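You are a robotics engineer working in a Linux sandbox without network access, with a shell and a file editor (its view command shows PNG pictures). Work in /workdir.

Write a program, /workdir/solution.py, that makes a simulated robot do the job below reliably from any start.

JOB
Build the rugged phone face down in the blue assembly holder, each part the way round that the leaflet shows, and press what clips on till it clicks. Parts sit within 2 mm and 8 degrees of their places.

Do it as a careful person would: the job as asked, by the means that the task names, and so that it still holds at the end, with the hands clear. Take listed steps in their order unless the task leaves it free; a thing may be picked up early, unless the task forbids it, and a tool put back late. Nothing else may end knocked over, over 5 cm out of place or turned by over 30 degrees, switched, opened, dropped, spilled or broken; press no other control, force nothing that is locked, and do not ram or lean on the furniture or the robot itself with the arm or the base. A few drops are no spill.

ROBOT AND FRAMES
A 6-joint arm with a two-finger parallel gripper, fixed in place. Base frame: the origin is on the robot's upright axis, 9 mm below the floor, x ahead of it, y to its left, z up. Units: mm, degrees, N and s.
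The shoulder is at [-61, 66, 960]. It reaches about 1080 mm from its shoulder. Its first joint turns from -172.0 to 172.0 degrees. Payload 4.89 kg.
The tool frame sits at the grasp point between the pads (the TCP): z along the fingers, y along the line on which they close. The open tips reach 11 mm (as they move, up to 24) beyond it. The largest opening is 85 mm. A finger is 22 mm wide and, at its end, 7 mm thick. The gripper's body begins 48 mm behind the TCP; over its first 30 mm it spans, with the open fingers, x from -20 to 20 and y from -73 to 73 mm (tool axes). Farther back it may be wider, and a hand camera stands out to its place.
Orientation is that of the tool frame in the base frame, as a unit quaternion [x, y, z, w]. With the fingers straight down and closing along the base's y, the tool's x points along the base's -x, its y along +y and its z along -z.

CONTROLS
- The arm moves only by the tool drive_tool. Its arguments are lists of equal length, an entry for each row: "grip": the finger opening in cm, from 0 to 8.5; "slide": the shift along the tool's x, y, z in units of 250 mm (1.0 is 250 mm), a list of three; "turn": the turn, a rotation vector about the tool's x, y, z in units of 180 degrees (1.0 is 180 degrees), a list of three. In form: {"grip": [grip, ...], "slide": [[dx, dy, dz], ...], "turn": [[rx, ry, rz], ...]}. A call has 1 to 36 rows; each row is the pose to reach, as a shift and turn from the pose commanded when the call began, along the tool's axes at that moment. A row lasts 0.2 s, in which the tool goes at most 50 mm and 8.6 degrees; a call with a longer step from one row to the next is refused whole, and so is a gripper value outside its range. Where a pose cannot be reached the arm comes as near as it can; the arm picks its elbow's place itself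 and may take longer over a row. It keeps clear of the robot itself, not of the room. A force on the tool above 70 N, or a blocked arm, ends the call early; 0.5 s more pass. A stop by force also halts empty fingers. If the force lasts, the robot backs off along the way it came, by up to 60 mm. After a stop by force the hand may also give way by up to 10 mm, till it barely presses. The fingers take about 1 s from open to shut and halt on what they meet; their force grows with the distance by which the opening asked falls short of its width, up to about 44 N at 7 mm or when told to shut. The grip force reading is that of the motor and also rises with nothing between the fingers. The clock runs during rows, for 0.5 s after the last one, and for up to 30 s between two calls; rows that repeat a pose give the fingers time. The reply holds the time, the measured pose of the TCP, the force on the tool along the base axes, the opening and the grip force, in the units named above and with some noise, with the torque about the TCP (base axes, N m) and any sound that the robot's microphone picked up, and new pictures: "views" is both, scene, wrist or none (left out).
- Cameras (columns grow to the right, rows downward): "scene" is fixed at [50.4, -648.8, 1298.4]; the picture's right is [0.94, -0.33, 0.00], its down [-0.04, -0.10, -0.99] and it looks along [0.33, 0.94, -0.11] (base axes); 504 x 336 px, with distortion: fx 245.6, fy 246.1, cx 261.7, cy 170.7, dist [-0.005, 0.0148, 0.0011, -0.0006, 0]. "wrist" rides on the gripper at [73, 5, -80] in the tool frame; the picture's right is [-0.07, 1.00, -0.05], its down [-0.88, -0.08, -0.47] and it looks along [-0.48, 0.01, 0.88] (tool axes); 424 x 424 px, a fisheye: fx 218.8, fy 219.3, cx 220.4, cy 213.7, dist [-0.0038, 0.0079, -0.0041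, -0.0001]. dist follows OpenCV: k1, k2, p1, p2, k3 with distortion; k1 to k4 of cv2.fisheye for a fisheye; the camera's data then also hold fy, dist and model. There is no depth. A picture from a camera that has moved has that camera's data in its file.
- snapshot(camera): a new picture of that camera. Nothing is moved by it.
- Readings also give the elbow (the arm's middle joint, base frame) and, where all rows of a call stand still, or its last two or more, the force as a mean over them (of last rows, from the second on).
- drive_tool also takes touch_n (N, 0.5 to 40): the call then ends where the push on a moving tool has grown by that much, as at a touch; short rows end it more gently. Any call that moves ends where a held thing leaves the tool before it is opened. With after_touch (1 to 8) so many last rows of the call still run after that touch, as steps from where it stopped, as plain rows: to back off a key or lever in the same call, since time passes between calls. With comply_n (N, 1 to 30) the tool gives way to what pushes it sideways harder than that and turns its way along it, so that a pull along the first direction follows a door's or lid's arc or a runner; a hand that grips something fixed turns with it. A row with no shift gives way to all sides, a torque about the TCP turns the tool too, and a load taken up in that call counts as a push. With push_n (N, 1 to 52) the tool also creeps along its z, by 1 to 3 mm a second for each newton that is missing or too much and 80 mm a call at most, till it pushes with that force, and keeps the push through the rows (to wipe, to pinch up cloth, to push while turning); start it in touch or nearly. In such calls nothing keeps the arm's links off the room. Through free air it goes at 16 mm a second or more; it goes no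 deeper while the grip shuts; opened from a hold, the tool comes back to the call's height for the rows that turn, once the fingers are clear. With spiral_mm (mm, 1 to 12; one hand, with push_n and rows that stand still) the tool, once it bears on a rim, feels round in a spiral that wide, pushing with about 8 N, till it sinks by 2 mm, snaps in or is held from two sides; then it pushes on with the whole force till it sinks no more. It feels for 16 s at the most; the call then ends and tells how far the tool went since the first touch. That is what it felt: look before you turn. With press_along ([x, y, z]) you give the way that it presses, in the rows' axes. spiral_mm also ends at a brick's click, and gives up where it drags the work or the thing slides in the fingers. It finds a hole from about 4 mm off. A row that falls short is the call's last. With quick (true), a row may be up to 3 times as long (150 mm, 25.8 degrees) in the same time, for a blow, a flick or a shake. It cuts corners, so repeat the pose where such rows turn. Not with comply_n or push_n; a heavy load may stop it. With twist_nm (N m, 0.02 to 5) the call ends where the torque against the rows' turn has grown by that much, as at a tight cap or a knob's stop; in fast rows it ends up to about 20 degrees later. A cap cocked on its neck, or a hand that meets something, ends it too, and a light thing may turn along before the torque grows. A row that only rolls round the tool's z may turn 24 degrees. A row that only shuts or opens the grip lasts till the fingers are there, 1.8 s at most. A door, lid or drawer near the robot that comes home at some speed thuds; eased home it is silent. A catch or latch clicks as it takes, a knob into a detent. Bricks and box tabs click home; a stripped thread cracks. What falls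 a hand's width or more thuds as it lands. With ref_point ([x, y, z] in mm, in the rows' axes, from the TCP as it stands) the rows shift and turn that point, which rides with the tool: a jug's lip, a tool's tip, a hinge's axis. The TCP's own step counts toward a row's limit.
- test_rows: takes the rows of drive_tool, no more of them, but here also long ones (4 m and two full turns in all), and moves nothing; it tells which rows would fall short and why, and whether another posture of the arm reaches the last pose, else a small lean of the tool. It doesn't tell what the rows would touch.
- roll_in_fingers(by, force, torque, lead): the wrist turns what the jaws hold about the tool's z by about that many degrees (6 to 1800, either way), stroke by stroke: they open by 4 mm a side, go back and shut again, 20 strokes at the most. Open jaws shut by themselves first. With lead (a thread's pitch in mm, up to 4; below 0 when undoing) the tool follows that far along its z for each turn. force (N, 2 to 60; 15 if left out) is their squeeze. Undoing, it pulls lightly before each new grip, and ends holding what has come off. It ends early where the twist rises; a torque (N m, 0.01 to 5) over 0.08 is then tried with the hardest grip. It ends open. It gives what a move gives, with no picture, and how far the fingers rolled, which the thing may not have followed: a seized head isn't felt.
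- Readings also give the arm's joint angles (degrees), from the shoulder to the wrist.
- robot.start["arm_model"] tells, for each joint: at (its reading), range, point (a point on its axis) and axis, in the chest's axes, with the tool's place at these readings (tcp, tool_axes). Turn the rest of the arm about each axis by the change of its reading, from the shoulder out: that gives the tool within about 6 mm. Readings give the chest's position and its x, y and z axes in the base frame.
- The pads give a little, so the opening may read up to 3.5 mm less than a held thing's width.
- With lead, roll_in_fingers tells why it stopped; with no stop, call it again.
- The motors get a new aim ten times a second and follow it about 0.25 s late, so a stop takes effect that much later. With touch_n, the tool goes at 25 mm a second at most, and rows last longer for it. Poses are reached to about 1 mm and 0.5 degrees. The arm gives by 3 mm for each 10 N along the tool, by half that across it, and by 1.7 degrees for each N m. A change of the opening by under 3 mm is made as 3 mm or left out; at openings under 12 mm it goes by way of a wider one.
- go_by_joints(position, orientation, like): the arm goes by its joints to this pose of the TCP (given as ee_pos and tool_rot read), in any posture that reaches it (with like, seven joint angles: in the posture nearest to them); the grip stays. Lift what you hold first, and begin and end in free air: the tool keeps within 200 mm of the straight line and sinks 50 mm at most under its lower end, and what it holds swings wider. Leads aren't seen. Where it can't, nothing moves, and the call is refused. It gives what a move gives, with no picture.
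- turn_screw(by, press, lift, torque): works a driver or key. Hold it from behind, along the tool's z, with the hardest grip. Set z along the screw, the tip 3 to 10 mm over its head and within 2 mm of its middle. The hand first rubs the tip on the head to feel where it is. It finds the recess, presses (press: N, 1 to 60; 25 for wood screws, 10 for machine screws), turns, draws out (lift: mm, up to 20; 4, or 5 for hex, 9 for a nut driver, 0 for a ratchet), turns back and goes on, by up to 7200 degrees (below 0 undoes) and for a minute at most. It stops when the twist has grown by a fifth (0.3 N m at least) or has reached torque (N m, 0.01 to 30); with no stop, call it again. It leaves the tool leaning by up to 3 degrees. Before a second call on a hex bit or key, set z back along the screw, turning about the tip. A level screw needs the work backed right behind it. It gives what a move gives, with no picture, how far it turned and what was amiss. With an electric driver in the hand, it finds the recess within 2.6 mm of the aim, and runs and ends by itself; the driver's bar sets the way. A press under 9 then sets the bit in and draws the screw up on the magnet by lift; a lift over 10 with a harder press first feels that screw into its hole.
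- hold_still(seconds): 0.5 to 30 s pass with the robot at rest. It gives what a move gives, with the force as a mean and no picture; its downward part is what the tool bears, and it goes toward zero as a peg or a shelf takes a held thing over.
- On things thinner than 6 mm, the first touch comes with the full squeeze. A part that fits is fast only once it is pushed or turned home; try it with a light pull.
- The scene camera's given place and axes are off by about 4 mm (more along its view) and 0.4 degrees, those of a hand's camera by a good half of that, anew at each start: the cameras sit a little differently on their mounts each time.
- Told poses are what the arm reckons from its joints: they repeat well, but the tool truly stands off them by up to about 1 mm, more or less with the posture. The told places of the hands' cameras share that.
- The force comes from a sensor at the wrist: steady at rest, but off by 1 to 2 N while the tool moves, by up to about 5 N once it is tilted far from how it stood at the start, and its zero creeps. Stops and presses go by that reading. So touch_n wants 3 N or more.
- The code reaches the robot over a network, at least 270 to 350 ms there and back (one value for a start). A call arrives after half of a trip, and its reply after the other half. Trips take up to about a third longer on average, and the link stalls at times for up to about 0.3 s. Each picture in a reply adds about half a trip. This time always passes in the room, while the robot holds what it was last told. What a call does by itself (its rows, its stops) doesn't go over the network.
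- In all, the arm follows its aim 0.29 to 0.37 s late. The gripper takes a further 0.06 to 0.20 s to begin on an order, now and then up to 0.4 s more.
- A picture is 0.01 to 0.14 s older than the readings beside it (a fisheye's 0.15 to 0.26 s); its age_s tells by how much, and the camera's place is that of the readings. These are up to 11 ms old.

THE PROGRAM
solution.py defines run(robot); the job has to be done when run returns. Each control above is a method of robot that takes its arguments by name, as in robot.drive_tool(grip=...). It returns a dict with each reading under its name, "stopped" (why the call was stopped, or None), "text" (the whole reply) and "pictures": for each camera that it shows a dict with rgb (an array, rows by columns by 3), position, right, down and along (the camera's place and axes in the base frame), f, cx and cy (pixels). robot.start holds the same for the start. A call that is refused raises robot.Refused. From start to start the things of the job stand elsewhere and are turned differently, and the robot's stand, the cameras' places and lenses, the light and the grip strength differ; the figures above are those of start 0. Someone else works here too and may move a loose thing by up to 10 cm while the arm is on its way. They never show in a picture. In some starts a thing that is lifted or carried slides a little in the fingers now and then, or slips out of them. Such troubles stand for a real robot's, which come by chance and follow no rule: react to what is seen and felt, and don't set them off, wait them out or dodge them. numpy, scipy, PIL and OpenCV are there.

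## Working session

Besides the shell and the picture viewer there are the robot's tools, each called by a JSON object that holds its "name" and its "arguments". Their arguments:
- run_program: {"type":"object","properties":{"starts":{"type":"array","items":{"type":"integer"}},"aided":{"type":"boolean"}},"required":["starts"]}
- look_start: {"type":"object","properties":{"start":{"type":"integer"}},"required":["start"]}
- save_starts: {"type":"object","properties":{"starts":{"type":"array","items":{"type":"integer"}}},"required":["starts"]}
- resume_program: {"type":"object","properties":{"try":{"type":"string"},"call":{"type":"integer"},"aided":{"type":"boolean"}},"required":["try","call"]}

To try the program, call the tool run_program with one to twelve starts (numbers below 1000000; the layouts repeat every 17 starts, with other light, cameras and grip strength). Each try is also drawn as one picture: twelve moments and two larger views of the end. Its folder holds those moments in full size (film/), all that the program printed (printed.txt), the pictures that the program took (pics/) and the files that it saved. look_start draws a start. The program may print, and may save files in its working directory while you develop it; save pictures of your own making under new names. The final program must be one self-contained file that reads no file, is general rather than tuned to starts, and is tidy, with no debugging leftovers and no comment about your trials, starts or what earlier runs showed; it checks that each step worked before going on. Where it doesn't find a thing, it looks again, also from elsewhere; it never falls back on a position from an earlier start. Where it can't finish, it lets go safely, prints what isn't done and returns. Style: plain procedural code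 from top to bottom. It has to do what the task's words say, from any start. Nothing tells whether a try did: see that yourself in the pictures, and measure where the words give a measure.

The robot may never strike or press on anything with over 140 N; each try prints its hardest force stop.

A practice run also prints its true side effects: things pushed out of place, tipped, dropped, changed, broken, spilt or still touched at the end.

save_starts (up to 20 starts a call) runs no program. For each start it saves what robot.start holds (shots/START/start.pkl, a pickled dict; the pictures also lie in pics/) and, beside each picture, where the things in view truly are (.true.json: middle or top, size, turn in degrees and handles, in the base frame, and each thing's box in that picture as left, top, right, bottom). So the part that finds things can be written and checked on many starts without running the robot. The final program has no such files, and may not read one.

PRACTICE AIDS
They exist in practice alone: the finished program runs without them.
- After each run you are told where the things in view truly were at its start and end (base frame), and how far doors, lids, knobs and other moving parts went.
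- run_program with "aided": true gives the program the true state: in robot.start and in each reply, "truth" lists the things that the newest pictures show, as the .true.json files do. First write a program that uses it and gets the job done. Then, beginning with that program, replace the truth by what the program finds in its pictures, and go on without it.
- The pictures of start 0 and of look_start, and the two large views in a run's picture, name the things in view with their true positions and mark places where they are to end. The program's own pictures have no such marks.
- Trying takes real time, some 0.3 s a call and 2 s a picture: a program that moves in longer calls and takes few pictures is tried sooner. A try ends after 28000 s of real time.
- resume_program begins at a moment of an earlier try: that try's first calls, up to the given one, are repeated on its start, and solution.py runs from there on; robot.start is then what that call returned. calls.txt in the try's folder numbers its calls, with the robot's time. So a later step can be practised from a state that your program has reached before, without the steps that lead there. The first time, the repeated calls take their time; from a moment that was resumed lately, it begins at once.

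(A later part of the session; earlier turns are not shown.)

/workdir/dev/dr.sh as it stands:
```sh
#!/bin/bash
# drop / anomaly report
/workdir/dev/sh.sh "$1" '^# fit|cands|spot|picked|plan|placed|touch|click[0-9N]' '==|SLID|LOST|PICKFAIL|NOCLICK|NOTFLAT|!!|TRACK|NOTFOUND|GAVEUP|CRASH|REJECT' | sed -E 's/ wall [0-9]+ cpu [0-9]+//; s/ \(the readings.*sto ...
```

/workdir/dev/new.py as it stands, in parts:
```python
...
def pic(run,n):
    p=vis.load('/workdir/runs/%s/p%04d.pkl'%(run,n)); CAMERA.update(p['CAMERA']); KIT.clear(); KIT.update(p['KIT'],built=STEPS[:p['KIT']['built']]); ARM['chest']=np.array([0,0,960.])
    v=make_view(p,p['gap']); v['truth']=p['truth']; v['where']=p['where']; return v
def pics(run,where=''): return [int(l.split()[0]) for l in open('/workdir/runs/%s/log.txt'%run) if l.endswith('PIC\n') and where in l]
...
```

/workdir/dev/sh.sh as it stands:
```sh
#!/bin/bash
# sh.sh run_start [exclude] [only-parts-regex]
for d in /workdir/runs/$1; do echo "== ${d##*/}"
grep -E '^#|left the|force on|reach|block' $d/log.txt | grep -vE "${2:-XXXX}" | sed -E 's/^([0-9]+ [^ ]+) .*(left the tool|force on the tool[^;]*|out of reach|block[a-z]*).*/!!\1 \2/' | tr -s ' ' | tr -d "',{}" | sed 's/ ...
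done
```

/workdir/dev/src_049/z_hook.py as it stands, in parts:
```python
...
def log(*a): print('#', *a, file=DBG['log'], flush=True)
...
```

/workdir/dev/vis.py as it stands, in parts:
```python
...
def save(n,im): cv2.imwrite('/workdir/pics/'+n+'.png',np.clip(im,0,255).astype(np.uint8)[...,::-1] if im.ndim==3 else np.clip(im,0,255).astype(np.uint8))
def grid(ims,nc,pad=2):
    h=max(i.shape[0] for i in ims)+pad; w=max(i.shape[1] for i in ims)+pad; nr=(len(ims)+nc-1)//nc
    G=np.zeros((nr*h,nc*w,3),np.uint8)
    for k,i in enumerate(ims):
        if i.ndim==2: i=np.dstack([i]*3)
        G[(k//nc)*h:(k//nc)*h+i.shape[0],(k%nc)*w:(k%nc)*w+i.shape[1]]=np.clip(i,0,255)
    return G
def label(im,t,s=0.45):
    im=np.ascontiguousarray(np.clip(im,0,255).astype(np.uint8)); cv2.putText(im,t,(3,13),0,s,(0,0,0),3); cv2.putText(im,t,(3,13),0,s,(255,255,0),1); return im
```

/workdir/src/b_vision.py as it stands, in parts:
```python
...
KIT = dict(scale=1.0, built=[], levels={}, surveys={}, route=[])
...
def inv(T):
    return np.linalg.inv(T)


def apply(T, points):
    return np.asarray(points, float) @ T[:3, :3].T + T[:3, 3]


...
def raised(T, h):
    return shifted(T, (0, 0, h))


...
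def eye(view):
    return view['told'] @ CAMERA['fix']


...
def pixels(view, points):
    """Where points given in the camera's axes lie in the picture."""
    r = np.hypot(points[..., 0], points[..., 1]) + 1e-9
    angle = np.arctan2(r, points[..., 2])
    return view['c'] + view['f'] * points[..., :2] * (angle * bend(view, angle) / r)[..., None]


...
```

{"name": "run_program", "arguments": {"starts": [240,241,242,243,244,245,246,247,248,249,250,251], "aided": false}}

```text
start 240: the program ran to its end; ended at 1564 s after 745 calls; force stops 0; side effects: none; picture: runs/051_start240/film.png
truly, at the start (base frame, mm): touch screen module middle [741.0, 563.0, 759.0], turned 86.0 degrees; logic board middle [876.0, 549.0, 759.0], turned -91.0 degrees; ringer speaker middle [847.0, -41.0, 761.0], turned 100.0 degrees; green port board middle [799.0, 108.0, 761.0], turned -113.0 degrees; rugged phone battery middle [864.0, 466.0, 760.0], turned -95.0 degrees; metal mid frame middle [732.0, 479.0, 760.0], turned -95.0 degrees; orange link strip middle [856.0, 385.0, 760.0], turned -95.0 degrees; orange back shell middle [719.0, 388.0, 762.0], turned 83.0 degrees; black lens guard middle [801.0, 32.0, 761.0], turned -91.0 degrees; square microscope column middle [741.0, -173.0, 770.0], turned -95.0 degrees; module board middle [826.0, 32.0, 752.0], turned -91.0 degrees; black column foot middle [657.0, -278.0, 769.0], turned -95.0 degrees
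truly, at the end (base frame, mm): metal mid frame middle [849.0, 237.0, 761.0], turned -95.0 degrees; orange back shell middle [849.0, 237.0, 768.0], turned -95.0 degrees; black lens guard middle [888.0, 241.0, 774.0], turned 85.0 degrees; black rubber bumper middle [905.0, 252.0, 774.0], turned 79.0 degrees; black rubber bumper middle [794.0, 222.0, 774.0], turned -96.0 degrees; black rubber bumper middle [902.0, 213.0, 774.0], turned -96.0 degrees; black rubber bumper middle [797.0, 261.0, 774.0], turned 85.0 degrees; leaflet middle [1141.0, 217.0, 875.0], turned -102.0 degrees; module board middle [826.0, 32.0, 752.0], turned -91.0 degrees; phone parts board middle [785.0, 474.0, 755.0], turned -95.0 degrees; square microscope column middle [741.0, -173.0, 770.0], turned -95.0 degrees
The phone is built.

start 241: the program ran to its end; ended at 1652 s after 785 calls; force stops 0; side effects: none; picture: runs/051_start241/film.png
truly, at the start (base frame, mm): touch screen module middle [660.0, 572.0, 751.0], turned -89.0 degrees; logic board middle [794.0, 578.0, 751.0], turned 75.0 degrees; ringer speaker middle [759.0, -43.0, 753.0], turned 75.0 degrees; green port board middle [724.0, 119.0, 753.0], turned -79.0 degrees; rugged phone battery middle [794.0, 491.0, 752.0], turned -89.0 degrees; metal mid frame middle [662.0, 488.0, 752.0], turned -89.0 degrees; orange back shell middle [664.0, 405.0, 754.0], turned -89.0 degrees; black lens guard middle [712.0, 38.0, 753.0], turned -95.0 degrees; module board middle [739.0, 36.0, 744.0], turned -95.0 degrees; phone parts board middle [715.0, 490.0, 746.0], turned -89.0 degrees; square microscope column middle [638.0, -162.0, 765.0], turned -96.0 degrees
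truly, at the end (base frame, mm): metal mid frame middle [758.0, 239.0, 753.0], turned -96.0 degrees; orange back shell middle [758.0, 239.0, 760.0], turned -96.0 degrees; black lens guard middle [797.0, 242.0, 765.0], turned 84.0 degrees; black rubber bumper middle [810.0, 214.0, 765.0], turned -108.0 degrees; black rubber bumper middle [707.0, 264.0, 765.0], turned -103.0 degrees; black rubber bumper middle [814.0, 253.0, 765.0], turned -103.0 degrees; black rubber bumper middle [703.0, 226.0, 765.0], turned -76.0 degrees; module board middle [740.0, 36.0, 744.0], turned -96.0 degrees; leaflet middle [1053.0, 170.0, 876.0], turned -102.0 degrees; phone parts board middle [715.0, 490.0, 746.0], turned -89.0 degrees; square microscope column middle [638.0, -162.0, 765.0], turned -96.0 degrees
The phone is built.

start 242: the program ran to its end; ended at 1811 s after 827 calls; force stops 0; side effects: none; picture: runs/051_start242/film.png
truly, at the start (base frame, mm): touch screen module middle [561.0, 670.0, 746.0], turned -86.0 degrees; ringer speaker middle [650.0, 79.0, 748.0], turned -113.0 degrees; green port board middle [619.0, 246.0, 748.0], turned 89.0 degrees; rugged phone battery middle [701.0, 593.0, 747.0], turned -86.0 degrees; metal mid frame middle [566.0, 584.0, 746.0], turned -86.0 degrees; copper shield can middle [704.0, 125.0, 747.0], turned -98.0 degrees; orange link strip middle [707.0, 508.0, 746.0], turned -86.0 degrees; orange back shell middle [571.0, 499.0, 749.0], turned -86.0 degrees; black lens guard middle [608.0, 165.0, 747.0], turned -98.0 degrees; phone parts board middle [620.0, 588.0, 741.0], turned -86.0 degrees; module board middle [633.0, 161.0, 738.0], turned -98.0 degrees
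truly, at the end (base frame, mm): orange back shell middle [702.0, 358.0, 755.0], turned -89.0 degrees; black lens guard middle [741.0, 366.0, 760.0], turned -90.0 degrees; black rubber bumper middle [758.0, 339.0, 760.0], turned -98.0 degrees; black rubber bumper middle [647.0, 338.0, 760.0], turned -99.0 degrees; black rubber bumper middle [758.0, 379.0, 760.0], turned -99.0 degrees; black rubber bumper middle [647.0, 378.0, 760.0], turned -82.0 degrees; leaflet middle [953.0, 324.0, 856.0], turned -95.0 degrees; module board middle [633.0, 161.0, 738.0], turned -98.0 degrees; phone parts board middle [620.0, 588.0, 741.0], turned -86.0 degrees; square microscope column middle [639.0, -64.0, 755.0], turned -89.0 degrees
The phone is built.

start 243: the program ran to its end; ended at 1593 s after 756 calls; force stops 0; side effects: none; picture: runs/051_start243/film.png
truly, at the start (base frame, mm): touch screen module middle [593.0, 706.0, 751.0], turned -74.0 degrees; logic board middle [717.0, 741.0, 750.0], turned -74.0 degrees; green port board middle [690.0, 265.0, 752.0], turned -65.0 degrees; rugged phone battery middle [739.0, 662.0, 752.0], turned -74.0 degrees; metal mid frame middle [615.0, 627.0, 751.0], turned -74.0 degrees; orange link strip middle [761.0, 584.0, 751.0], turned -74.0 degrees; orange back shell middle [637.0, 548.0, 754.0], turned -74.0 degrees; black lens guard middle [713.0, 194.0, 751.0], turned -75.0 degrees; black column foot middle [619.0, -121.0, 763.0], turned -85.0 degrees; square microscope column middle [685.0, 3.0, 764.0], turned -85.0 degrees; white focus mount middle [749.0, -109.0, 771.0], turned -85.0 degrees; stand parts board middle [747.0, -70.0, 744.0], turned -85.0 degrees; stereo microscope head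 middle [873.0, -90.0, 798.0], turned -85.0 degrees
truly, at the end (base frame, mm): orange back shell middle [723.0, 423.0, 759.0], turned -85.0 degrees; black lens guard middle [759.0, 433.0, 765.0], turned 95.0 degrees; black rubber bumper middle [777.0, 409.0, 765.0], turned -53.0 degrees; black rubber bumper middle [672.0, 400.0, 765.0], turned -70.0 degrees; black rubber bumper middle [774.0, 446.0, 765.0], turned -71.0 degrees; black rubber bumper middle [669.0, 438.0, 765.0], turned -93.0 degrees; leaflet middle [1009.0, 475.0, 874.0], turned -94.0 degrees; module board middle [739.0, 200.0, 743.0], turned -75.0 degrees; phone parts board middle [665.0, 641.0, 746.0], turned -74.0 degrees; square microscope column middle [685.0, 3.0, 764.0], turned -85.0 degrees
The phone is built.

start 244: the program ran to its end; ended at 1580 s after 770 calls; force stops 0; side effects: none; picture: runs/051_start244/film.png
truly, at the start (base frame, mm): touch screen module middle [487.0, 649.0, 759.0], turned -86.0 degrees; logic board middle [618.0, 659.0, 758.0], turned 114.0 degrees; ringer speaker middle [601.0, 77.0, 760.0], turned -91.0 degrees; green port board middle [553.0, 235.0, 760.0], turned -91.0 degrees; rugged phone battery middle [621.0, 577.0, 760.0], turned -86.0 degrees; metal mid frame middle [493.0, 567.0, 759.0], turned -86.0 degrees; copper shield can middle [653.0, 126.0, 760.0], turned 109.0 degrees; orange link strip middle [627.0, 497.0, 759.0], turned -86.0 degrees; orange back shell middle [499.0, 485.0, 762.0], turned -86.0 degrees; black lens guard middle [552.0, 156.0, 760.0], turned -91.0 degrees; phone parts board middle [544.0, 571.0, 754.0], turned -86.0 degrees
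truly, at the end (base frame, mm): orange back shell middle [636.0, 360.0, 768.0], turned -87.0 degrees; black lens guard middle [673.0, 369.0, 773.0], turned -87.0 degrees; black rubber bumper middle [582.0, 377.0, 773.0], turned 106.0 degrees; black rubber bumper middle [688.0, 382.0, 773.0], turned 97.0 degrees; black rubber bumper middle [584.0, 339.0, 773.0], turned -92.0 degrees; black rubber bumper middle [690.0, 344.0, 773.0], turned 60.0 degrees; leaflet middle [899.0, 455.0, 881.0], turned -91.0 degrees; module board middle [577.0, 156.0, 751.0], turned -91.0 degrees; phone parts board middle [544.0, 571.0, 754.0], turned -86.0 degrees; square microscope column middle [581.0, -57.0, 772.0], turned -87.0 degrees
The phone is built.

start 245: the program ran to its end; ended at 1579 s after 757 calls; force stops 0; side effects: none; picture: runs/051_start245/film.png
truly, at the start (base frame, mm): touch screen module middle [547.0, 758.0, 760.0], turned 94.0 degrees; logic board middle [686.0, 766.0, 759.0], turned -88.0 degrees; ringer speaker middle [714.0, 155.0, 761.0], turned -112.0 degrees; rugged phone battery middle [687.0, 680.0, 761.0], turned -87.0 degrees; metal mid frame middle [555.0, 673.0, 760.0], turned -87.0 degrees; copper shield can middle [762.0, 212.0, 761.0], turned -79.0 degrees; orange link strip middle [692.0, 598.0, 760.0], turned -87.0 degrees; orange back shell middle [560.0, 589.0, 763.0], turned 93.0 degrees; black lens guard middle [652.0, 216.0, 761.0], turned -79.0 degrees
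truly, at the end (base frame, mm): touch screen module middle [667.0, 462.0, 757.0], turned -87.0 degrees; metal mid frame middle [667.0, 462.0, 761.0], turned -87.0 degrees; orange back shell middle [667.0, 462.0, 769.0], turned -87.0 degrees; black lens guard middle [705.0, 470.0, 774.0], turned 94.0 degrees; black rubber bumper middle [720.0, 484.0, 774.0], turned -129.0 degrees; black rubber bumper middle [614.0, 439.0, 774.0], turned -77.0 degrees; black rubber bumper middle [612.0, 478.0, 774.0], turned -75.0 degrees; black rubber bumper middle [722.0, 445.0, 774.0], turned 122.0 degrees; leaflet middle [949.0, 467.0, 870.0], turned -81.0 degrees; module board middle [678.0, 221.0, 752.0], turned -79.0 degrees; phone parts board middle [608.0, 676.0, 755.0], turned -87.0 degrees; square microscope column middle [615.0, 41.0, 771.0], turned -87.0 degrees
The phone is built.

start 246: the program ran to its end; ended at 1548 s after 727 calls; force stops 0; side effects: none; picture: runs/051_start246/film.png
truly, at the start (base frame, mm): touch screen module middle [675.0, 523.0, 750.0], turned -91.0 degrees; logic board middle [808.0, 524.0, 749.0], turned -95.0 degrees; ringer speaker middle [666.0, -75.0, 750.0], turned 70.0 degrees; green port board middle [722.0, 76.0, 750.0], turned 26.0 degrees; rugged phone battery middle [811.0, 436.0, 751.0], turned -91.0 degrees; metal mid frame middle [675.0, 437.0, 750.0], turned -91.0 degrees; copper shield can middle [737.0, -65.0, 750.0], turned -131.0 degrees; orange link strip middle [810.0, 350.0, 750.0], turned -91.0 degrees; orange back shell middle [674.0, 351.0, 753.0], turned -91.0 degrees; black lens guard middle [676.0, 20.0, 750.0], turned -131.0 degrees; square microscope column middle [654.0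, -192.0, 763.0], turned -95.0 degrees; black column foot middle [564.0, -307.0, 762.0], turned -95.0 degrees; module board middle [695.0, 4.0, 741.0], turned -131.0 degrees; stand parts board middle [704.0, -278.0, 743.0], turned -95.0 degrees; white focus mount middle [699.0, -318.0, 770.0], turned -95.0 degrees
truly, at the end (base frame, mm): metal mid frame middle [766.0, 212.0, 751.0], turned -95.0 degrees; orange back shell middle [766.0, 212.0, 759.0], turned -95.0 degrees; black lens guard middle [806.0, 216.0, 764.0], turned -94.0 degrees; black rubber bumper middle [712.0, 236.0, 765.0], turned 101.0 degrees; black rubber bumper middle [709.0, 197.0, 765.0], turned -137.0 degrees; black rubber bumper middle [823.0, 227.0, 765.0], turned -134.0 degrees; black rubber bumper middle [820.0, 188.0, 765.0], turned -104.0 degrees; leaflet middle [987.0, 98.0, 862.0], turned -93.0 degrees; module board middle [695.0, 4.0, 741.0], turned -131.0 degrees; phone parts board middle [729.0, 436.0, 745.0], turned -91.0 degrees; square microscope column middle [654.0, -192.0, 763.0], turned -95.0 degrees
The phone is built.

start 247: the program ran to its end; ended at 1610 s after 803 calls; force stops 0; side effects: none; picture: runs/051_start247/film.png
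truly, at the start (base frame, mm): touch screen module middle [710.0, 601.0, 752.0], turned -91.0 degrees; logic board middle [839.0, 600.0, 752.0], turned 71.0 degrees; ringer speaker middle [767.0, 67.0, 753.0], turned 109.0 degrees; green port board middle [691.0, 196.0, 753.0], turned 80.0 degrees; rugged phone battery middle [836.0, 517.0, 753.0], turned -91.0 degrees; metal mid frame middle [709.0, 519.0, 753.0], turned -91.0 degrees; large camera middle [819.0, 78.0, 753.0], turned 74.0 degrees; copper shield can middle [814.0, 125.0, 753.0], turned -81.0 degrees; orange link strip middle [835.0, 437.0, 753.0], turned -91.0 degrees; orange back shell middle [707.0, 438.0, 755.0], turned -91.0 degrees; black lens guard middle [699.0, 129.0, 753.0], turned -81.0 degrees; square microscope column middle [651.0, -76.0, 765.0], turned -96.0 degrees; black column foot middle [562.0, -183.0, 764.0], turned -96.0 degrees; white focus mount middle [691.0, -198.0, 772.0], turned -96.0 degrees; stand parts board middle [697.0, -159.0, 746.0], turned -96.0 degrees; stereo microscope head middle [814.0, -203.0, 798.0], turned -96.0 degrees
truly, at the end (base frame, mm): touch screen module middle [771.0, 329.0, 749.0], turned -96.0 degrees; metal mid frame middle [771.0, 329.0, 754.0], turned -96.0 degrees; orange back shell middle [771.0, 329.0, 761.0], turned -96.0 degrees; black lens guard middle [809.0, 331.0, 766.0], turned 84.0 degrees; black rubber bumper middle [721.0, 353.0, 766.0], turned 98.0 degrees; black rubber bumper middle [718.0, 315.0, 766.0], turned -88.0 degrees; black rubber bumper middle [825.0, 342.0, 766.0], turned -87.0 degrees; black rubber bumper middle [822.0, 305.0, 766.0], turned -69.0 degrees; module board middle [728.0, 133.0, 744.0], turned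 -82.0 degrees; leaflet middle [1074.0, 326.0, 873.0], turned -83.0 degrees; phone parts board middle [760.0, 519.0, 747.0], turned -91.0 degrees; square microscope column middle [651.0, -76.0, 765.0], turned -96.0 degrees
The phone is built.

start 248: the program ran to its end; ended at 1555 s after 765 calls; force stops 0; side effects: none; picture: runs/051_start248/film.png
truly, at the start (base frame, mm): touch screen module middle [761.0, 503.0, 755.0], turned -102.0 degrees; logic board middle [893.0, 469.0, 755.0], turned 84.0 degrees; ringer speaker middle [800.0, -122.0, 757.0], turned -98.0 degrees; green port board middle [707.0, 9.0, 757.0], turned 126.0 degrees; rugged phone battery middle [875.0, 391.0, 756.0], turned -102.0 degrees; metal mid frame middle [743.0, 419.0, 756.0], turned -102.0 degrees; copper shield can middle [837.0, -62.0, 757.0], turned -76.0 degrees; white card reader middle [846.0, -112.0, 757.0], turned 95.0 degrees; orange link strip middle [858.0, 310.0, 756.0], turned -102.0 degrees; orange back shell middle [726.0, 336.0, 758.0], turned -102.0 degrees; black lens guard middle [731.0, -64.0, 757.0], turned -76.0 degrees; module board middle [756.0, -57.0, 747.0], turned -76.0 degrees; square microscope column middle [665.0, -242.0, 768.0], turned -97.0 degrees
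truly, at the end (base frame, mm): touch screen module middle [788.0, 158.0, 752.0], turned -97.0 degrees; metal mid frame middle [788.0, 158.0, 757.0], turned -97.0 degrees; orange back shell middle [788.0, 158.0, 764.0], turned -97.0 degrees; black lens guard middle [827.0, 161.0, 770.0], turned 83.0 degrees; black rubber bumper middle [841.0, 132.0, 770.0], turned 103.0 degrees; black rubber bumper middle [845.0, 171.0, 770.0], turned -52.0 degrees; black rubber bumper middle [736.0, 184.0, 770.0], turned -53.0 degrees; black rubber bumper middle [731.0, 145.0, 770.0], turned -89.0 degrees; leaflet middle [1063.0, 179.0, 880.0], turned -94.0 degrees; module board middle [756.0, -57.0, 747.0], turned -76.0 degrees; phone parts board middle [796.0, 408.0, 750.0], turned -102.0 degrees; square microscope column middle [665.0, -242.0, 768.0], turned -97.0 degrees
The phone is built.

start 249: the program ran to its end; ended at 1576 s after 741 calls; force stops 0; side effects: none; picture: runs/051_start249/film.png
truly, at the start (base frame, mm): touch screen module middle [624.0, 725.0, 745.0], turned -92.0 degrees; logic board middle [751.0, 721.0, 744.0], turned 100.0 degrees; green port board middle [655.0, 271.0, 746.0], turned -92.0 degrees; rugged phone battery middle [751.0, 640.0, 746.0], turned -92.0 degrees; metal mid frame middle [622.0, 643.0, 745.0], turned -92.0 degrees; orange link strip middle [749.0, 560.0, 745.0], turned -92.0 degrees; orange back shell middle [620.0, 561.0, 748.0], turned -92.0 degrees; black lens guard middle [653.0, 193.0, 745.0], turned -92.0 degrees
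truly, at the end (base frame, mm): orange back shell middle [696.0, 381.0, 753.0], turned -91.0 degrees; black lens guard middle [733.0, 387.0, 758.0], turned -91.0 degrees; black rubber bumper middle [749.0, 361.0, 759.0], turned 68.0 degrees; black rubber bumper middle [644.0, 400.0, 759.0], turned -95.0 degrees; black rubber bumper middle [643.0, 362.0, 759.0], turned -85.0 degrees; black rubber bumper middle [749.0, 399.0, 759.0], turned 106.0 degrees; leaflet middle [943.0, 421.0, 874.0], turned -94.0 degrees; module board middle [678.0, 192.0, 737.0], turned -92.0 degrees; phone parts board middle [674.0, 642.0, 740.0], turned -92.0 degrees; square microscope column middle [615.0, -31.0, 758.0], turned -91.0 degrees
The phone is built.

start 250: the program ran to its end; ended at 1566 s after 743 calls; force stops 0; side effects: none; picture: runs/051_start250/film.png
truly, at the start (base frame, mm): touch screen module middle [623.0, 615.0, 752.0], turned -85.0 degrees; logic board middle [755.0, 629.0, 751.0], turned -88.0 degrees; ringer speaker middle [734.0, 73.0, 753.0], turned 122.0 degrees; green port board middle [618.0, 193.0, 753.0], turned -85.0 degrees; rugged phone battery middle [765.0, 540.0, 753.0], turned -85.0 degrees; metal mid frame middle [630.0, 530.0, 752.0], turned -85.0 degrees; copper shield can middle [763.0, 139.0, 752.0], turned -68.0 degrees; orange link strip middle [771.0, 457.0, 752.0], turned -85.0 degrees; orange back shell middle [650.0, 437.0, 755.0], turned -87.0 degrees; black lens guard middle [650.0, 121.0, 752.0], turned -68.0 degrees; module board middle [676.0, 131.0, 743.0], turned -68.0 degrees; square microscope column middle [686.0, -89.0, 764.0], turned -84.0 degrees
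truly, at the end (base frame, mm): orange back shell middle [720.0, 331.0, 761.0], turned -84.0 degrees; black lens guard middle [758.0, 342.0, 766.0], turned 96.0 degrees; black rubber bumper middle [773.0, 356.0, 767.0], turned 118.0 degrees; black rubber bumper middle [777.0, 317.0, 767.0], turned -62.0 degrees; black rubber bumper middle [663.0, 345.0, 767.0], turned -63.0 degrees; black rubber bumper middle [668.0, 305.0, 767.0], turned 117.0 degrees; leaflet middle [969.0, 473.0, 873.0], turned -80.0 degrees; module board middle [676.0, 131.0, 743.0], turned -68.0 degrees; phone parts board middle [684.0, 534.0, 747.0], turned -85.0 degrees; square microscope column middle [686.0, -89.0, 764.0], turned -84.0 degrees
The phone is built.

start 251: the program ran to its end; ended at 1598 s after 763 calls; force stops 0; side effects: none; picture: runs/051_start251/film.png
truly, at the start (base frame, mm): touch screen module middle [604.0, 674.0, 753.0], turned -71.0 degrees; logic board middle [723.0, 713.0, 753.0], turned -88.0 degrees; ringer speaker middle [785.0, 99.0, 755.0], turned -72.0 degrees; green port board middle [714.0, 230.0, 755.0], turned 103.0 degrees; rugged phone battery middle [752.0, 638.0, 754.0], turned -71.0 degrees; metal mid frame middle [630.0, 596.0, 754.0], turned -71.0 degrees; orange link strip middle [778.0, 562.0, 754.0], turned -71.0 degrees; orange back shell middle [657.0, 519.0, 756.0], turned -71.0 degrees; black lens guard middle [727.0, 157.0, 755.0], turned -80.0 degrees; square microscope column middle [729.0, -27.0, 766.0], turned -84.0 degrees; module board middle [751.0, 162.0, 746.0], turned -80.0 degrees; black column foot middle [665.0, -150.0, 765.0], turned -84.0 degrees; stand parts board middle [791.0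, -98.0, 747.0], turned -84.0 degrees; white focus mount middle [793.0, -136.0, 773.0], turned -84.0 degrees
truly, at the end (base frame, mm): orange back shell middle [759.0, 395.0, 762.0], turned -83.0 degrees; black lens guard middle [795.0, 406.0, 767.0], turned 97.0 degrees; black rubber bumper middle [809.0, 420.0, 767.0], turned -96.0 degrees; black rubber bumper middle [709.0, 370.0, 767.0], turned -74.0 degrees; black rubber bumper middle [704.0, 407.0, 767.0], turned -74.0 degrees; black rubber bumper middle [814.0, 382.0, 767.0], turned 108.0 degrees; leaflet middle [1037.0, 297.0, 870.0], turned -99.0 degrees; module board middle [751.0, 162.0, 746.0], turned -80.0 degrees; phone parts board middle [679.0, 613.0, 749.0], turned -71.0 degrees; square microscope column middle [729.0, -27.0, 766.0], turned -84.0 degrees
The phone is built.
```

```bash
cd /workdir; cp -r src dev/src_051; dev/dr.sh '051*' 600; cat > dev/t59.py <<'E'
from new import *
ims=[]
for d in sorted(glob.glob('/workdir/runs/'+sys.argv[1])):
    run=os.path.basename(d); n=pics(run,'lies_straight')[-1]; v=pic(run,n)
    H=raised(KIT['holder'],11); x,y=np.meshgrid(np.arange(-36,36,.3),np.arange(72,-72,-.3)); pts=apply(H,np.dstack([x,y,0*x])*KIT['scale'])
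    uv=np.float32(pixels(v,apply(inv(eye(v)),pts))); im=cv2.remap(v['rgb'],uv,None,cv2.INTER_CUBIC)
    ims.append(vis.label(np.uint8(255*(np.clip(im,0,255)/255)**.75),run[9:]))
vis.save('a',vis.grid(ims,6))
E
cd dev; python3 t59.py '051*'
```

```text
== 051_start240
== 051_start241
board(.12 .24 0 y0.2); @389 REJECT; wide 436
== 051_start242
!!272 drop; U.36 s.19 t.22; U.36 s.18 t.12; @302 CH .89(-42 -114 -8) .77(-62 -113 -8) .54(-44 -266 1); U.88 s.32 t.22; @312 TRACK? ringer(-52 -111 -3); Rs0 -8 0 c0.05; @321 ASIDE; U.91 s.13 t.24; @331 TRACK? ringer(-136 226 3); ringer 360
== 051_start243
== 051_start244
@256 REJECT; @284 REJECT; RUB .8; ringer 315
== 051_start245
== 051_start246
== 051_start247
board(.13 .19 0 y0.2); @397 REJECT; reader 452
== 051_start248
== 051_start249
== 051_start250
== 051_start251
```

View /workdir/pics/a.png

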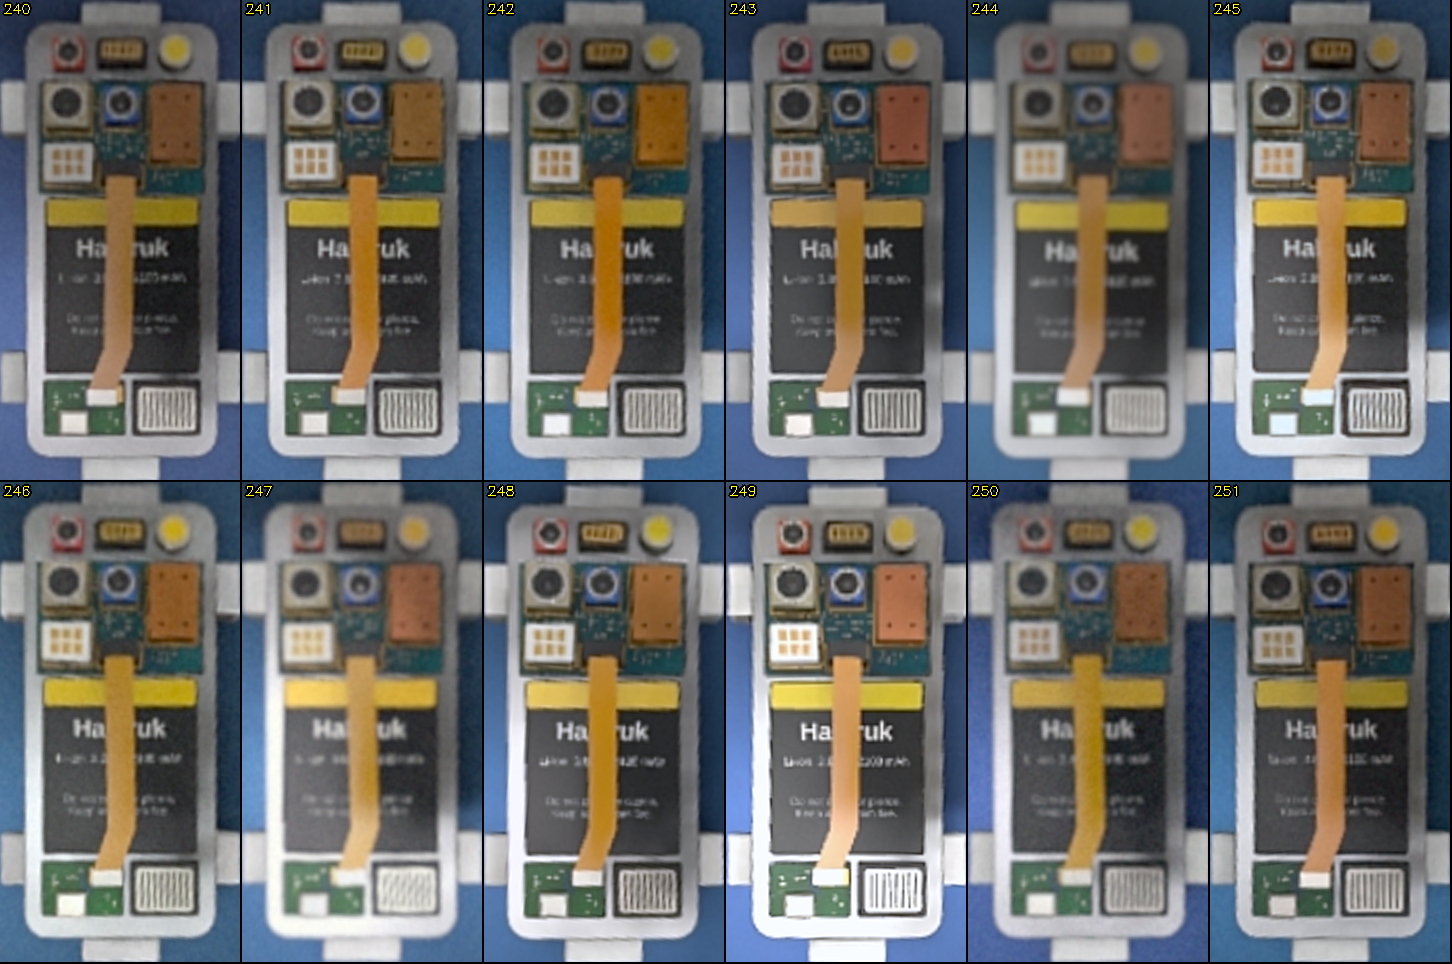

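View /workdir/pics/leaf.png

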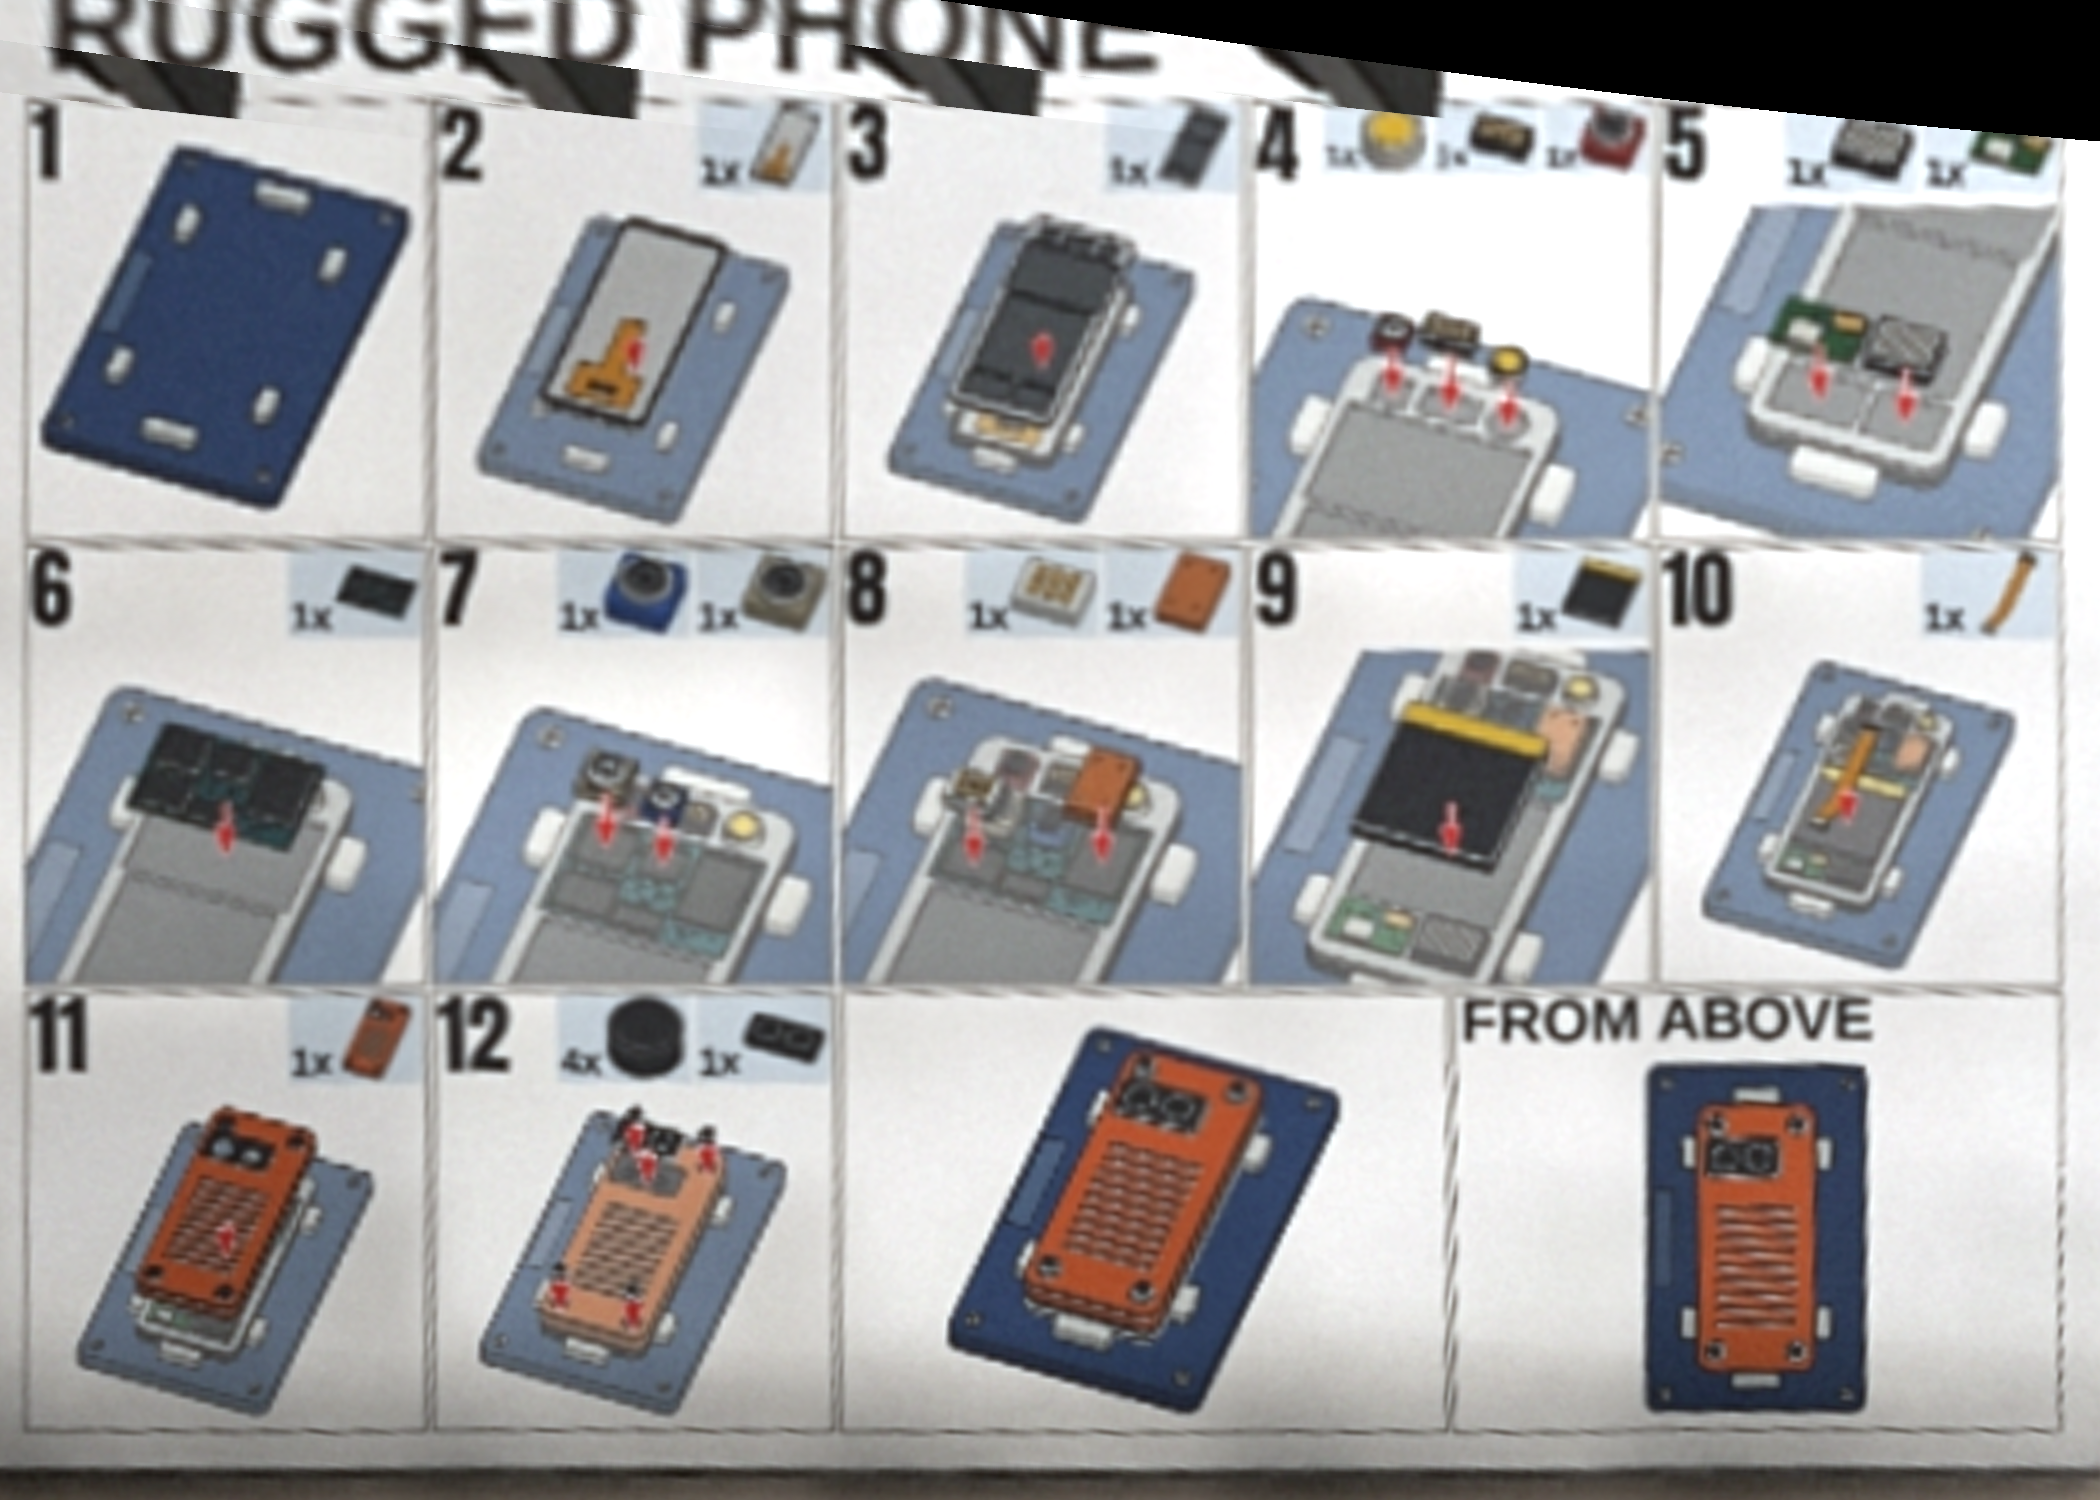

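```bash
cd /workdir; for d in runs/051*; do echo -n "$(grep -c 'heard: snap' $d/log.txt) "; done; echo; grep -h 'heard' runs/051*/log.txt | sed -E 's/.*heard: //' | sort | uniq -c; for r in 241 244 247; do echo == $r; grep '^#' runs/051_start$r/log.txt | grep -B9 -A9 REJECT | cut -c3-90 | tr '\n' ';'; echo; done
```

```text
12 12 12 12 12 12 12 12 12 12 12 12 
    143 snap
      1 snap | stopped in row 9: TOUCH
== 241
click13;STATE large 377 wall 927 cpu 122;fit1(-0.06 0.03 0.00 y0.0) q0.85;fit1(0.12 0.05 0.00 y0.1) q0.88;board(0.12 0.24 -0.00 y0.2);@379 cands 1.01(61 -185 3) -0.03(53 -247 3) -0.21(-96 -172 3);spot 0.85;fit1(-0.37 0.20 0.00 y5.3) q0.89;fit3(-1.64 0.10 -6.71 y0.0) q0.56;@389 REJECT;@407 cands 0.99(63 -185 3) -0.05(55 -248 3) -0.10(13 -130 3);spot 0.86;fit1(-0.00 0.02 0.00 y6.8) q0.91;fit3(-0.33 -0.04 1.11 y-0.0) q0.89;fit1(0.23 0.03 0.00 y-0.0) q0.91;fit1(-0.23 -0.29 0.00 y-0.0) q0.84;fit2(-0.07 -0.11 0.00 y0.8) q0.84;@419 plan (821.0 53.2 749.5 y-95.2) s180 l0;picked gap 9.7;
== 244
picked gap 14.8;fit1(0.01 -0.23 0.00 y0.0) q0.55;fit1(-0.38 0.87 0.00 y0.2) q0.85;@238 placed;touch -0.14;touch -0.26;STATE port 246 wall 667 cpu 100;@246 cands 0.78(16 -127 3) 0.69(-33 -284 3) 0.68(-219 -259 3);spot 0.22;@256 REJECT;@274 cands 0.77(15 -127 3) 0.73(-35 -283 3) 0.67(-219 -260 3);spot 0.22;@284 REJECT;spot 0.61;fit1(0.12 0.36 0.00 y-0.7) q0.88;fit3(0.19 0.11 -0.66 y-0.0) q0.88;fit1(-0.12 -0.13 0.00 y-0.0) q0.89;fit1(0.28 0.12 0.00 y-0.0) q0.84;fit2(0.06 0.03 0.00 y-0.3) q0.85;@296 plan (601.1 77.0 757.0 y-90.9) s180 l0;picked gap 14.8;fit1(-0.36 0.17 0.00 y-0.2) q0.49;
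== 247
click13;STATE wide 385 wall 933 cpu 127;fit1(-0.37 -0.24 0.00 y-0.2) q0.90;fit1(0.28 -0.05 0.00 y0.1) q0.91;board(0.13 0.19 -0.00 y0.2);@387 cands 1.17(28 -111 3) -0.33(-210 -358 3) -0.44(6 -382 3);spot 0.99;fit1(-0.19 -0.24 0.00 y-4.3) q0.95;fit3(-0.21 1.87 -7.08 y0.0) q0.75;@397 REJECT;@415 cands 1.17(30 -112 3) -0.36(-210 -358 3) -0.42(77 -391 3);spot 1.00;fit1(-0.06 0.11 0.00 y-4.0) q0.96;fit3(-0.05 0.01 -0.99 y-0.0) q0.95;fit1(0.03 0.10 0.00 y-0.0) q0.96;fit1(-0.11 -0.08 0.00 y-0.0) q0.77;fit2(-0.03 -0.00 0.00 y0.0) q0.86;@427 plan (801.9 216.6 750.6 y-4.0) s-90 l0;picked gap 13.2;
```

```bash
cd /workdir; for r in 241 247; do echo == $r; grep -E '^# (fit3|STATE)' runs/051_start$r/log.txt | sed -E 's/# //; s/ wall.*//; s/ y-?0.0//' | head -24 | tr '\n' ';'; echo; done; awk '$1>=346 && $1<=366' runs/051_start241/log.txt | grep -v PIC | cut -c1-150
```

```text
== 241
fit3(-0.72 -0.75 -4.33 y-0.2) q0.89;fit3(0.12 -0.00 0.39) q0.90;fit3(0.08 -0.05 -0.64) q0.94;STATE screen 97;fit3(0.01 -0.10 -0.28) q0.94;STATE frame 133;fit3(0.19 -0.07 0.52) q0.91;STATE ear 168;fit3(0.02 0.01 0.25) q0.87;STATE selfie 202;fit3(-0.10 -0.08 0.19) q0.93;STATE motor 237;fit3(0.32 0.09 0.79) q0.92;STATE port 270;fit3(-0.02 -0.03 -0.13) q0.94;STATE ringer 301;fit3(-0.22 -0.82 -1.05) q0.85;STATE logic 342;fit3(0.10 -1.05 3.32) q0.80;STATE large 377;fit3(-1.64 0.10 -6.71) q0.56;fit3(-0.33 -0.04 1.11) q0.89;STATE wide 436;fit3(0.04 -0.06 -0.01) q0.95;
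== 247
fit3(-0.80 -1.16 -4.78 y-0.1) q0.90;fit3(0.18 0.10 -0.11) q0.93;fit3(-0.04 -0.03 -0.05) q0.93;STATE screen 96;fit3(-0.05 -0.06 -0.22) q0.96;STATE frame 123;fit3(0.10 -0.15 -0.56) q0.89;STATE ear 156;fit3(-0.15 -0.01 -0.96) q0.77;STATE selfie 187;fit3(0.25 -0.09 -1.50) q0.91;STATE motor 214;fit3(-0.30 0.09 -0.60) q0.91;STATE port 247;fit3(-0.56 0.24 -0.25) q0.85;STATE ringer 277;fit3(0.14 0.03 -0.95) q0.86;STATE logic 317;fit3(-0.02 -0.30 1.15) q0.65;STATE large 351;fit3(-0.63 -0.17 3.33) q0.53;STATE wide 385;fit3(-0.21 1.87 -7.08) q0.75;fit3(-0.05 0.01 -0.99) q0.95;
347 survey/look_down 759.5  [762.0, 139.6, 825.1] F [-0.7, 0.1, 0.2] gap 85.0 85.3 0.1 
349 survey/look_down 761.8  [765.4, 63.2, 825.5] F [-1.0, 0.3, -0.1] gap 85.0 85.3 0.1 
351 survey/look_down 764.3  [768.5, -12.9, 825.7] F [-0.7, 1.0, 0.7] gap 85.0 85.3 0.1 
353 inspect/look_over/travel 768.5  [810.3, 59.8, 808.3] F [-0.72, -0.05, -0.29] gap 85.0 85.3 0.0 
355 inspect 771.8  [766.5, 60.4, 789.3] F [-1.23, -0.2, -0.11] gap 37.5 37.5 0.1 
357 pick 774.1 {'touch_n': 4} [767.5, 60.8, 785.1] F [-0.17, -0.73, -0.21] gap 19.5 19.7 0.1 
358 pick 776.1 {'touch_n': 4} [767.0, 60.8, 775.7] F [-0.2, -0.1, -0.2] gap 19.5 19.7 0.1 
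359 pick 778.6  [767.0, 60.6, 775.6] F [-0.16, -0.14, -0.05] gap 6.5 12.4 59.0 
360 pick 780.1  [767.4, 60.3, 788.0] F [0.1, -0.1, 0.0] gap 6.5 12.4 58.3 
361 place/carry/travel 784.4  [793.8, 251.2, 787.1] F [-0.94, -0.76, 0.21] gap 6.5 12.4 58.7 
363 place/settle 787.1  [793.5, 250.9, 785.8] F [-0.5, -0.2, 0.6] gap 6.5 12.4 59.4 
364 place/settle 788.9  [793.6, 250.9, 785.8] F [0.0, -0.4, 0.5] gap 6.5 12.4 58.8 
365 place/settle 790.8  [794.1, 250.1, 785.7] F [-0.9, 0.0, 0.3] gap 6.5 12.4 58.5 
366 place/settle 792.6  [793.8, 250.4, 785.5] F [-0.2, -0.6, -0.6] gap 6.5 12.4 58.5 
```

```bash
cd /workdir; awk '$1>=279 && $1<=290' runs/051_start241/log.txt | grep -v PIC | cut -c1-150; awk '$1>=256 && $1<=268' runs/051_start247/log.txt | grep -v PIC | cut -c1-150; python3 - <<'E'
import glob,re,collections,numpy as np
R=collections.defaultdict(list)
for f in sorted(glob.glob('runs/051*/log.txt')+glob.glob('runs/046*/log.txt')):
    F=[]
    for l in open(f):
        m=re.match(r'\d+ pick\S* .* F \[(.*?)\]',l)
        if m: F.append(eval(m[1]))
        m=re.match(r'# STATE (\w+)',l)
        if m and F:
            F=np.array(F); R[m[1]].append(abs(F-F[0]).max()); F=[]
for k,v in R.items(): print(k,np.sort(v)[::-1][:6].round(1))
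E
```

```text
279 inspect/look_over/travel 608.4  [773.7, 0.4, 808.3] F [-1.19, 0.09, 0.32] gap 85.0 85.3 0.1 
281 inspect 611.9  [759.3, -41.4, 790.0] F [-0.83, -0.03, -0.01] gap 40.4 40.0 0.1 
283 pick 614.1 {'touch_n': 4} [759.4, -42.0, 785.8] F [-0.9, 0.1, 0.32] gap 22.4 21.9 0.1 
284 pick 616.1 {'touch_n': 4} [759.4, -41.9, 775.7] F [-1.0, -0.7, 0.9] gap 22.4 21.9 0.1 
285 pick 618.3  [759.4, -41.8, 775.8] F [-1.12, -0.53, 0.98] gap 9.4 15.1 58.5 
286 pick 619.8  [759.4, -42.0, 787.6] F [-0.9, 0.5, -0.1] gap 9.4 15.1 58.7 
287 place/carry/travel 626.2  [707.4, 229.6, 785.7] F [-0.83, -0.46, 0.75] gap 9.4 15.1 58.4 
289 place/settle 629.2  [708.2, 230.2, 784.4] F [-0.3, -0.4, 0.2] gap 9.4 15.1 58.7 
290 place/settle 631.0  [708.1, 230.2, 784.3] F [-0.9, -0.5, 0.5] gap 9.4 15.1 58.5 
256 inspect/look_over/travel 527.7  [781.7, 23.5, 810.5] F [0.11, -0.57, 0.21] gap 85.0 85.3 0.1 
258 inspect 531.0  [768.2, 64.4, 790.9] F [0.24, -0.41, 0.22] gap 40.0 40.0 0.1 
260 pick 533.0 {'touch_n': 4} [768.1, 64.4, 786.8] F [0.35, -0.22, 0.55] gap 22.0 22.0 0.2 
261 pick 535.1 {'touch_n': 4} [768.4, 64.3, 777.0] F [0.1, -0.2, 0.5] gap 22.0 22.0 0.1 
262 pick 537.0  [768.4, 64.3, 777.0] F [0.24, -0.34, 0.64] gap 9.0 14.8 25.5 
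263 pick 538.4  [768.4, 64.4, 789.3] F [0.3, -0.2, -0.3] gap 9.0 14.8 26.3 
264 place/carry/travel 543.1  [723.1, 320.4, 787.0] F [0.34, -0.41, 0.42] gap 9.0 14.8 26.1 
266 place/settle 545.9  [723.5, 319.4, 786.3] F [0.6, 0.0, 0.5] gap 9.0 14.8 26.0 
267 place/settle 547.6  [723.5, 319.5, 786.3] F [0.4, -0.1, 0.3] gap 9.0 14.8 26.5 
268 place/settle 549.3  [723.5, 319.5, 786.3] F [0.4, -0.3, 0.0] gap 9.0 14.8 25.5 
screen [2.  1.6 1.5 1.5 1.4 1.3]
frame [2.2 1.9 1.6 1.3 1.3 1.2]
ear [1.6 1.4 1.3 1.1 1.  1. ]
selfie [1.4 1.2 1.2 1.1 1.1 1. ]
motor [1.3 1.2 1.2 1.2 1.  0.9]
port [4.  3.5 3.  2.5 2.2 2. ]
ringer [1.4 1.1 1.1 1.1 1.  0.9]
logic [2.2 2.1 2.1 2.1 1.7 1.6]
large [1.4 1.1 1.1 1.  1.  1. ]
wide [1.6 1.4 1.4 1.4 1.2 1.2]
reader [1.2 1.1 1.1 1.  1.  1. ]
shield [1.8 1.4 1.4 1.2 1.1 1.1]
battery [1.7 1.5 1.4 1.4 1.4 1.3]
link [1.3 1.2 1.2 1.2 1.1 1.1]
shell [1.8 1.6 1.5 1.4 1.4 1.4]
guard [1.7 1.5 1.3 1.1 1.1 1. ]
bumper [1.6 1.4 1.4 1.4 1.4 1.3]
```

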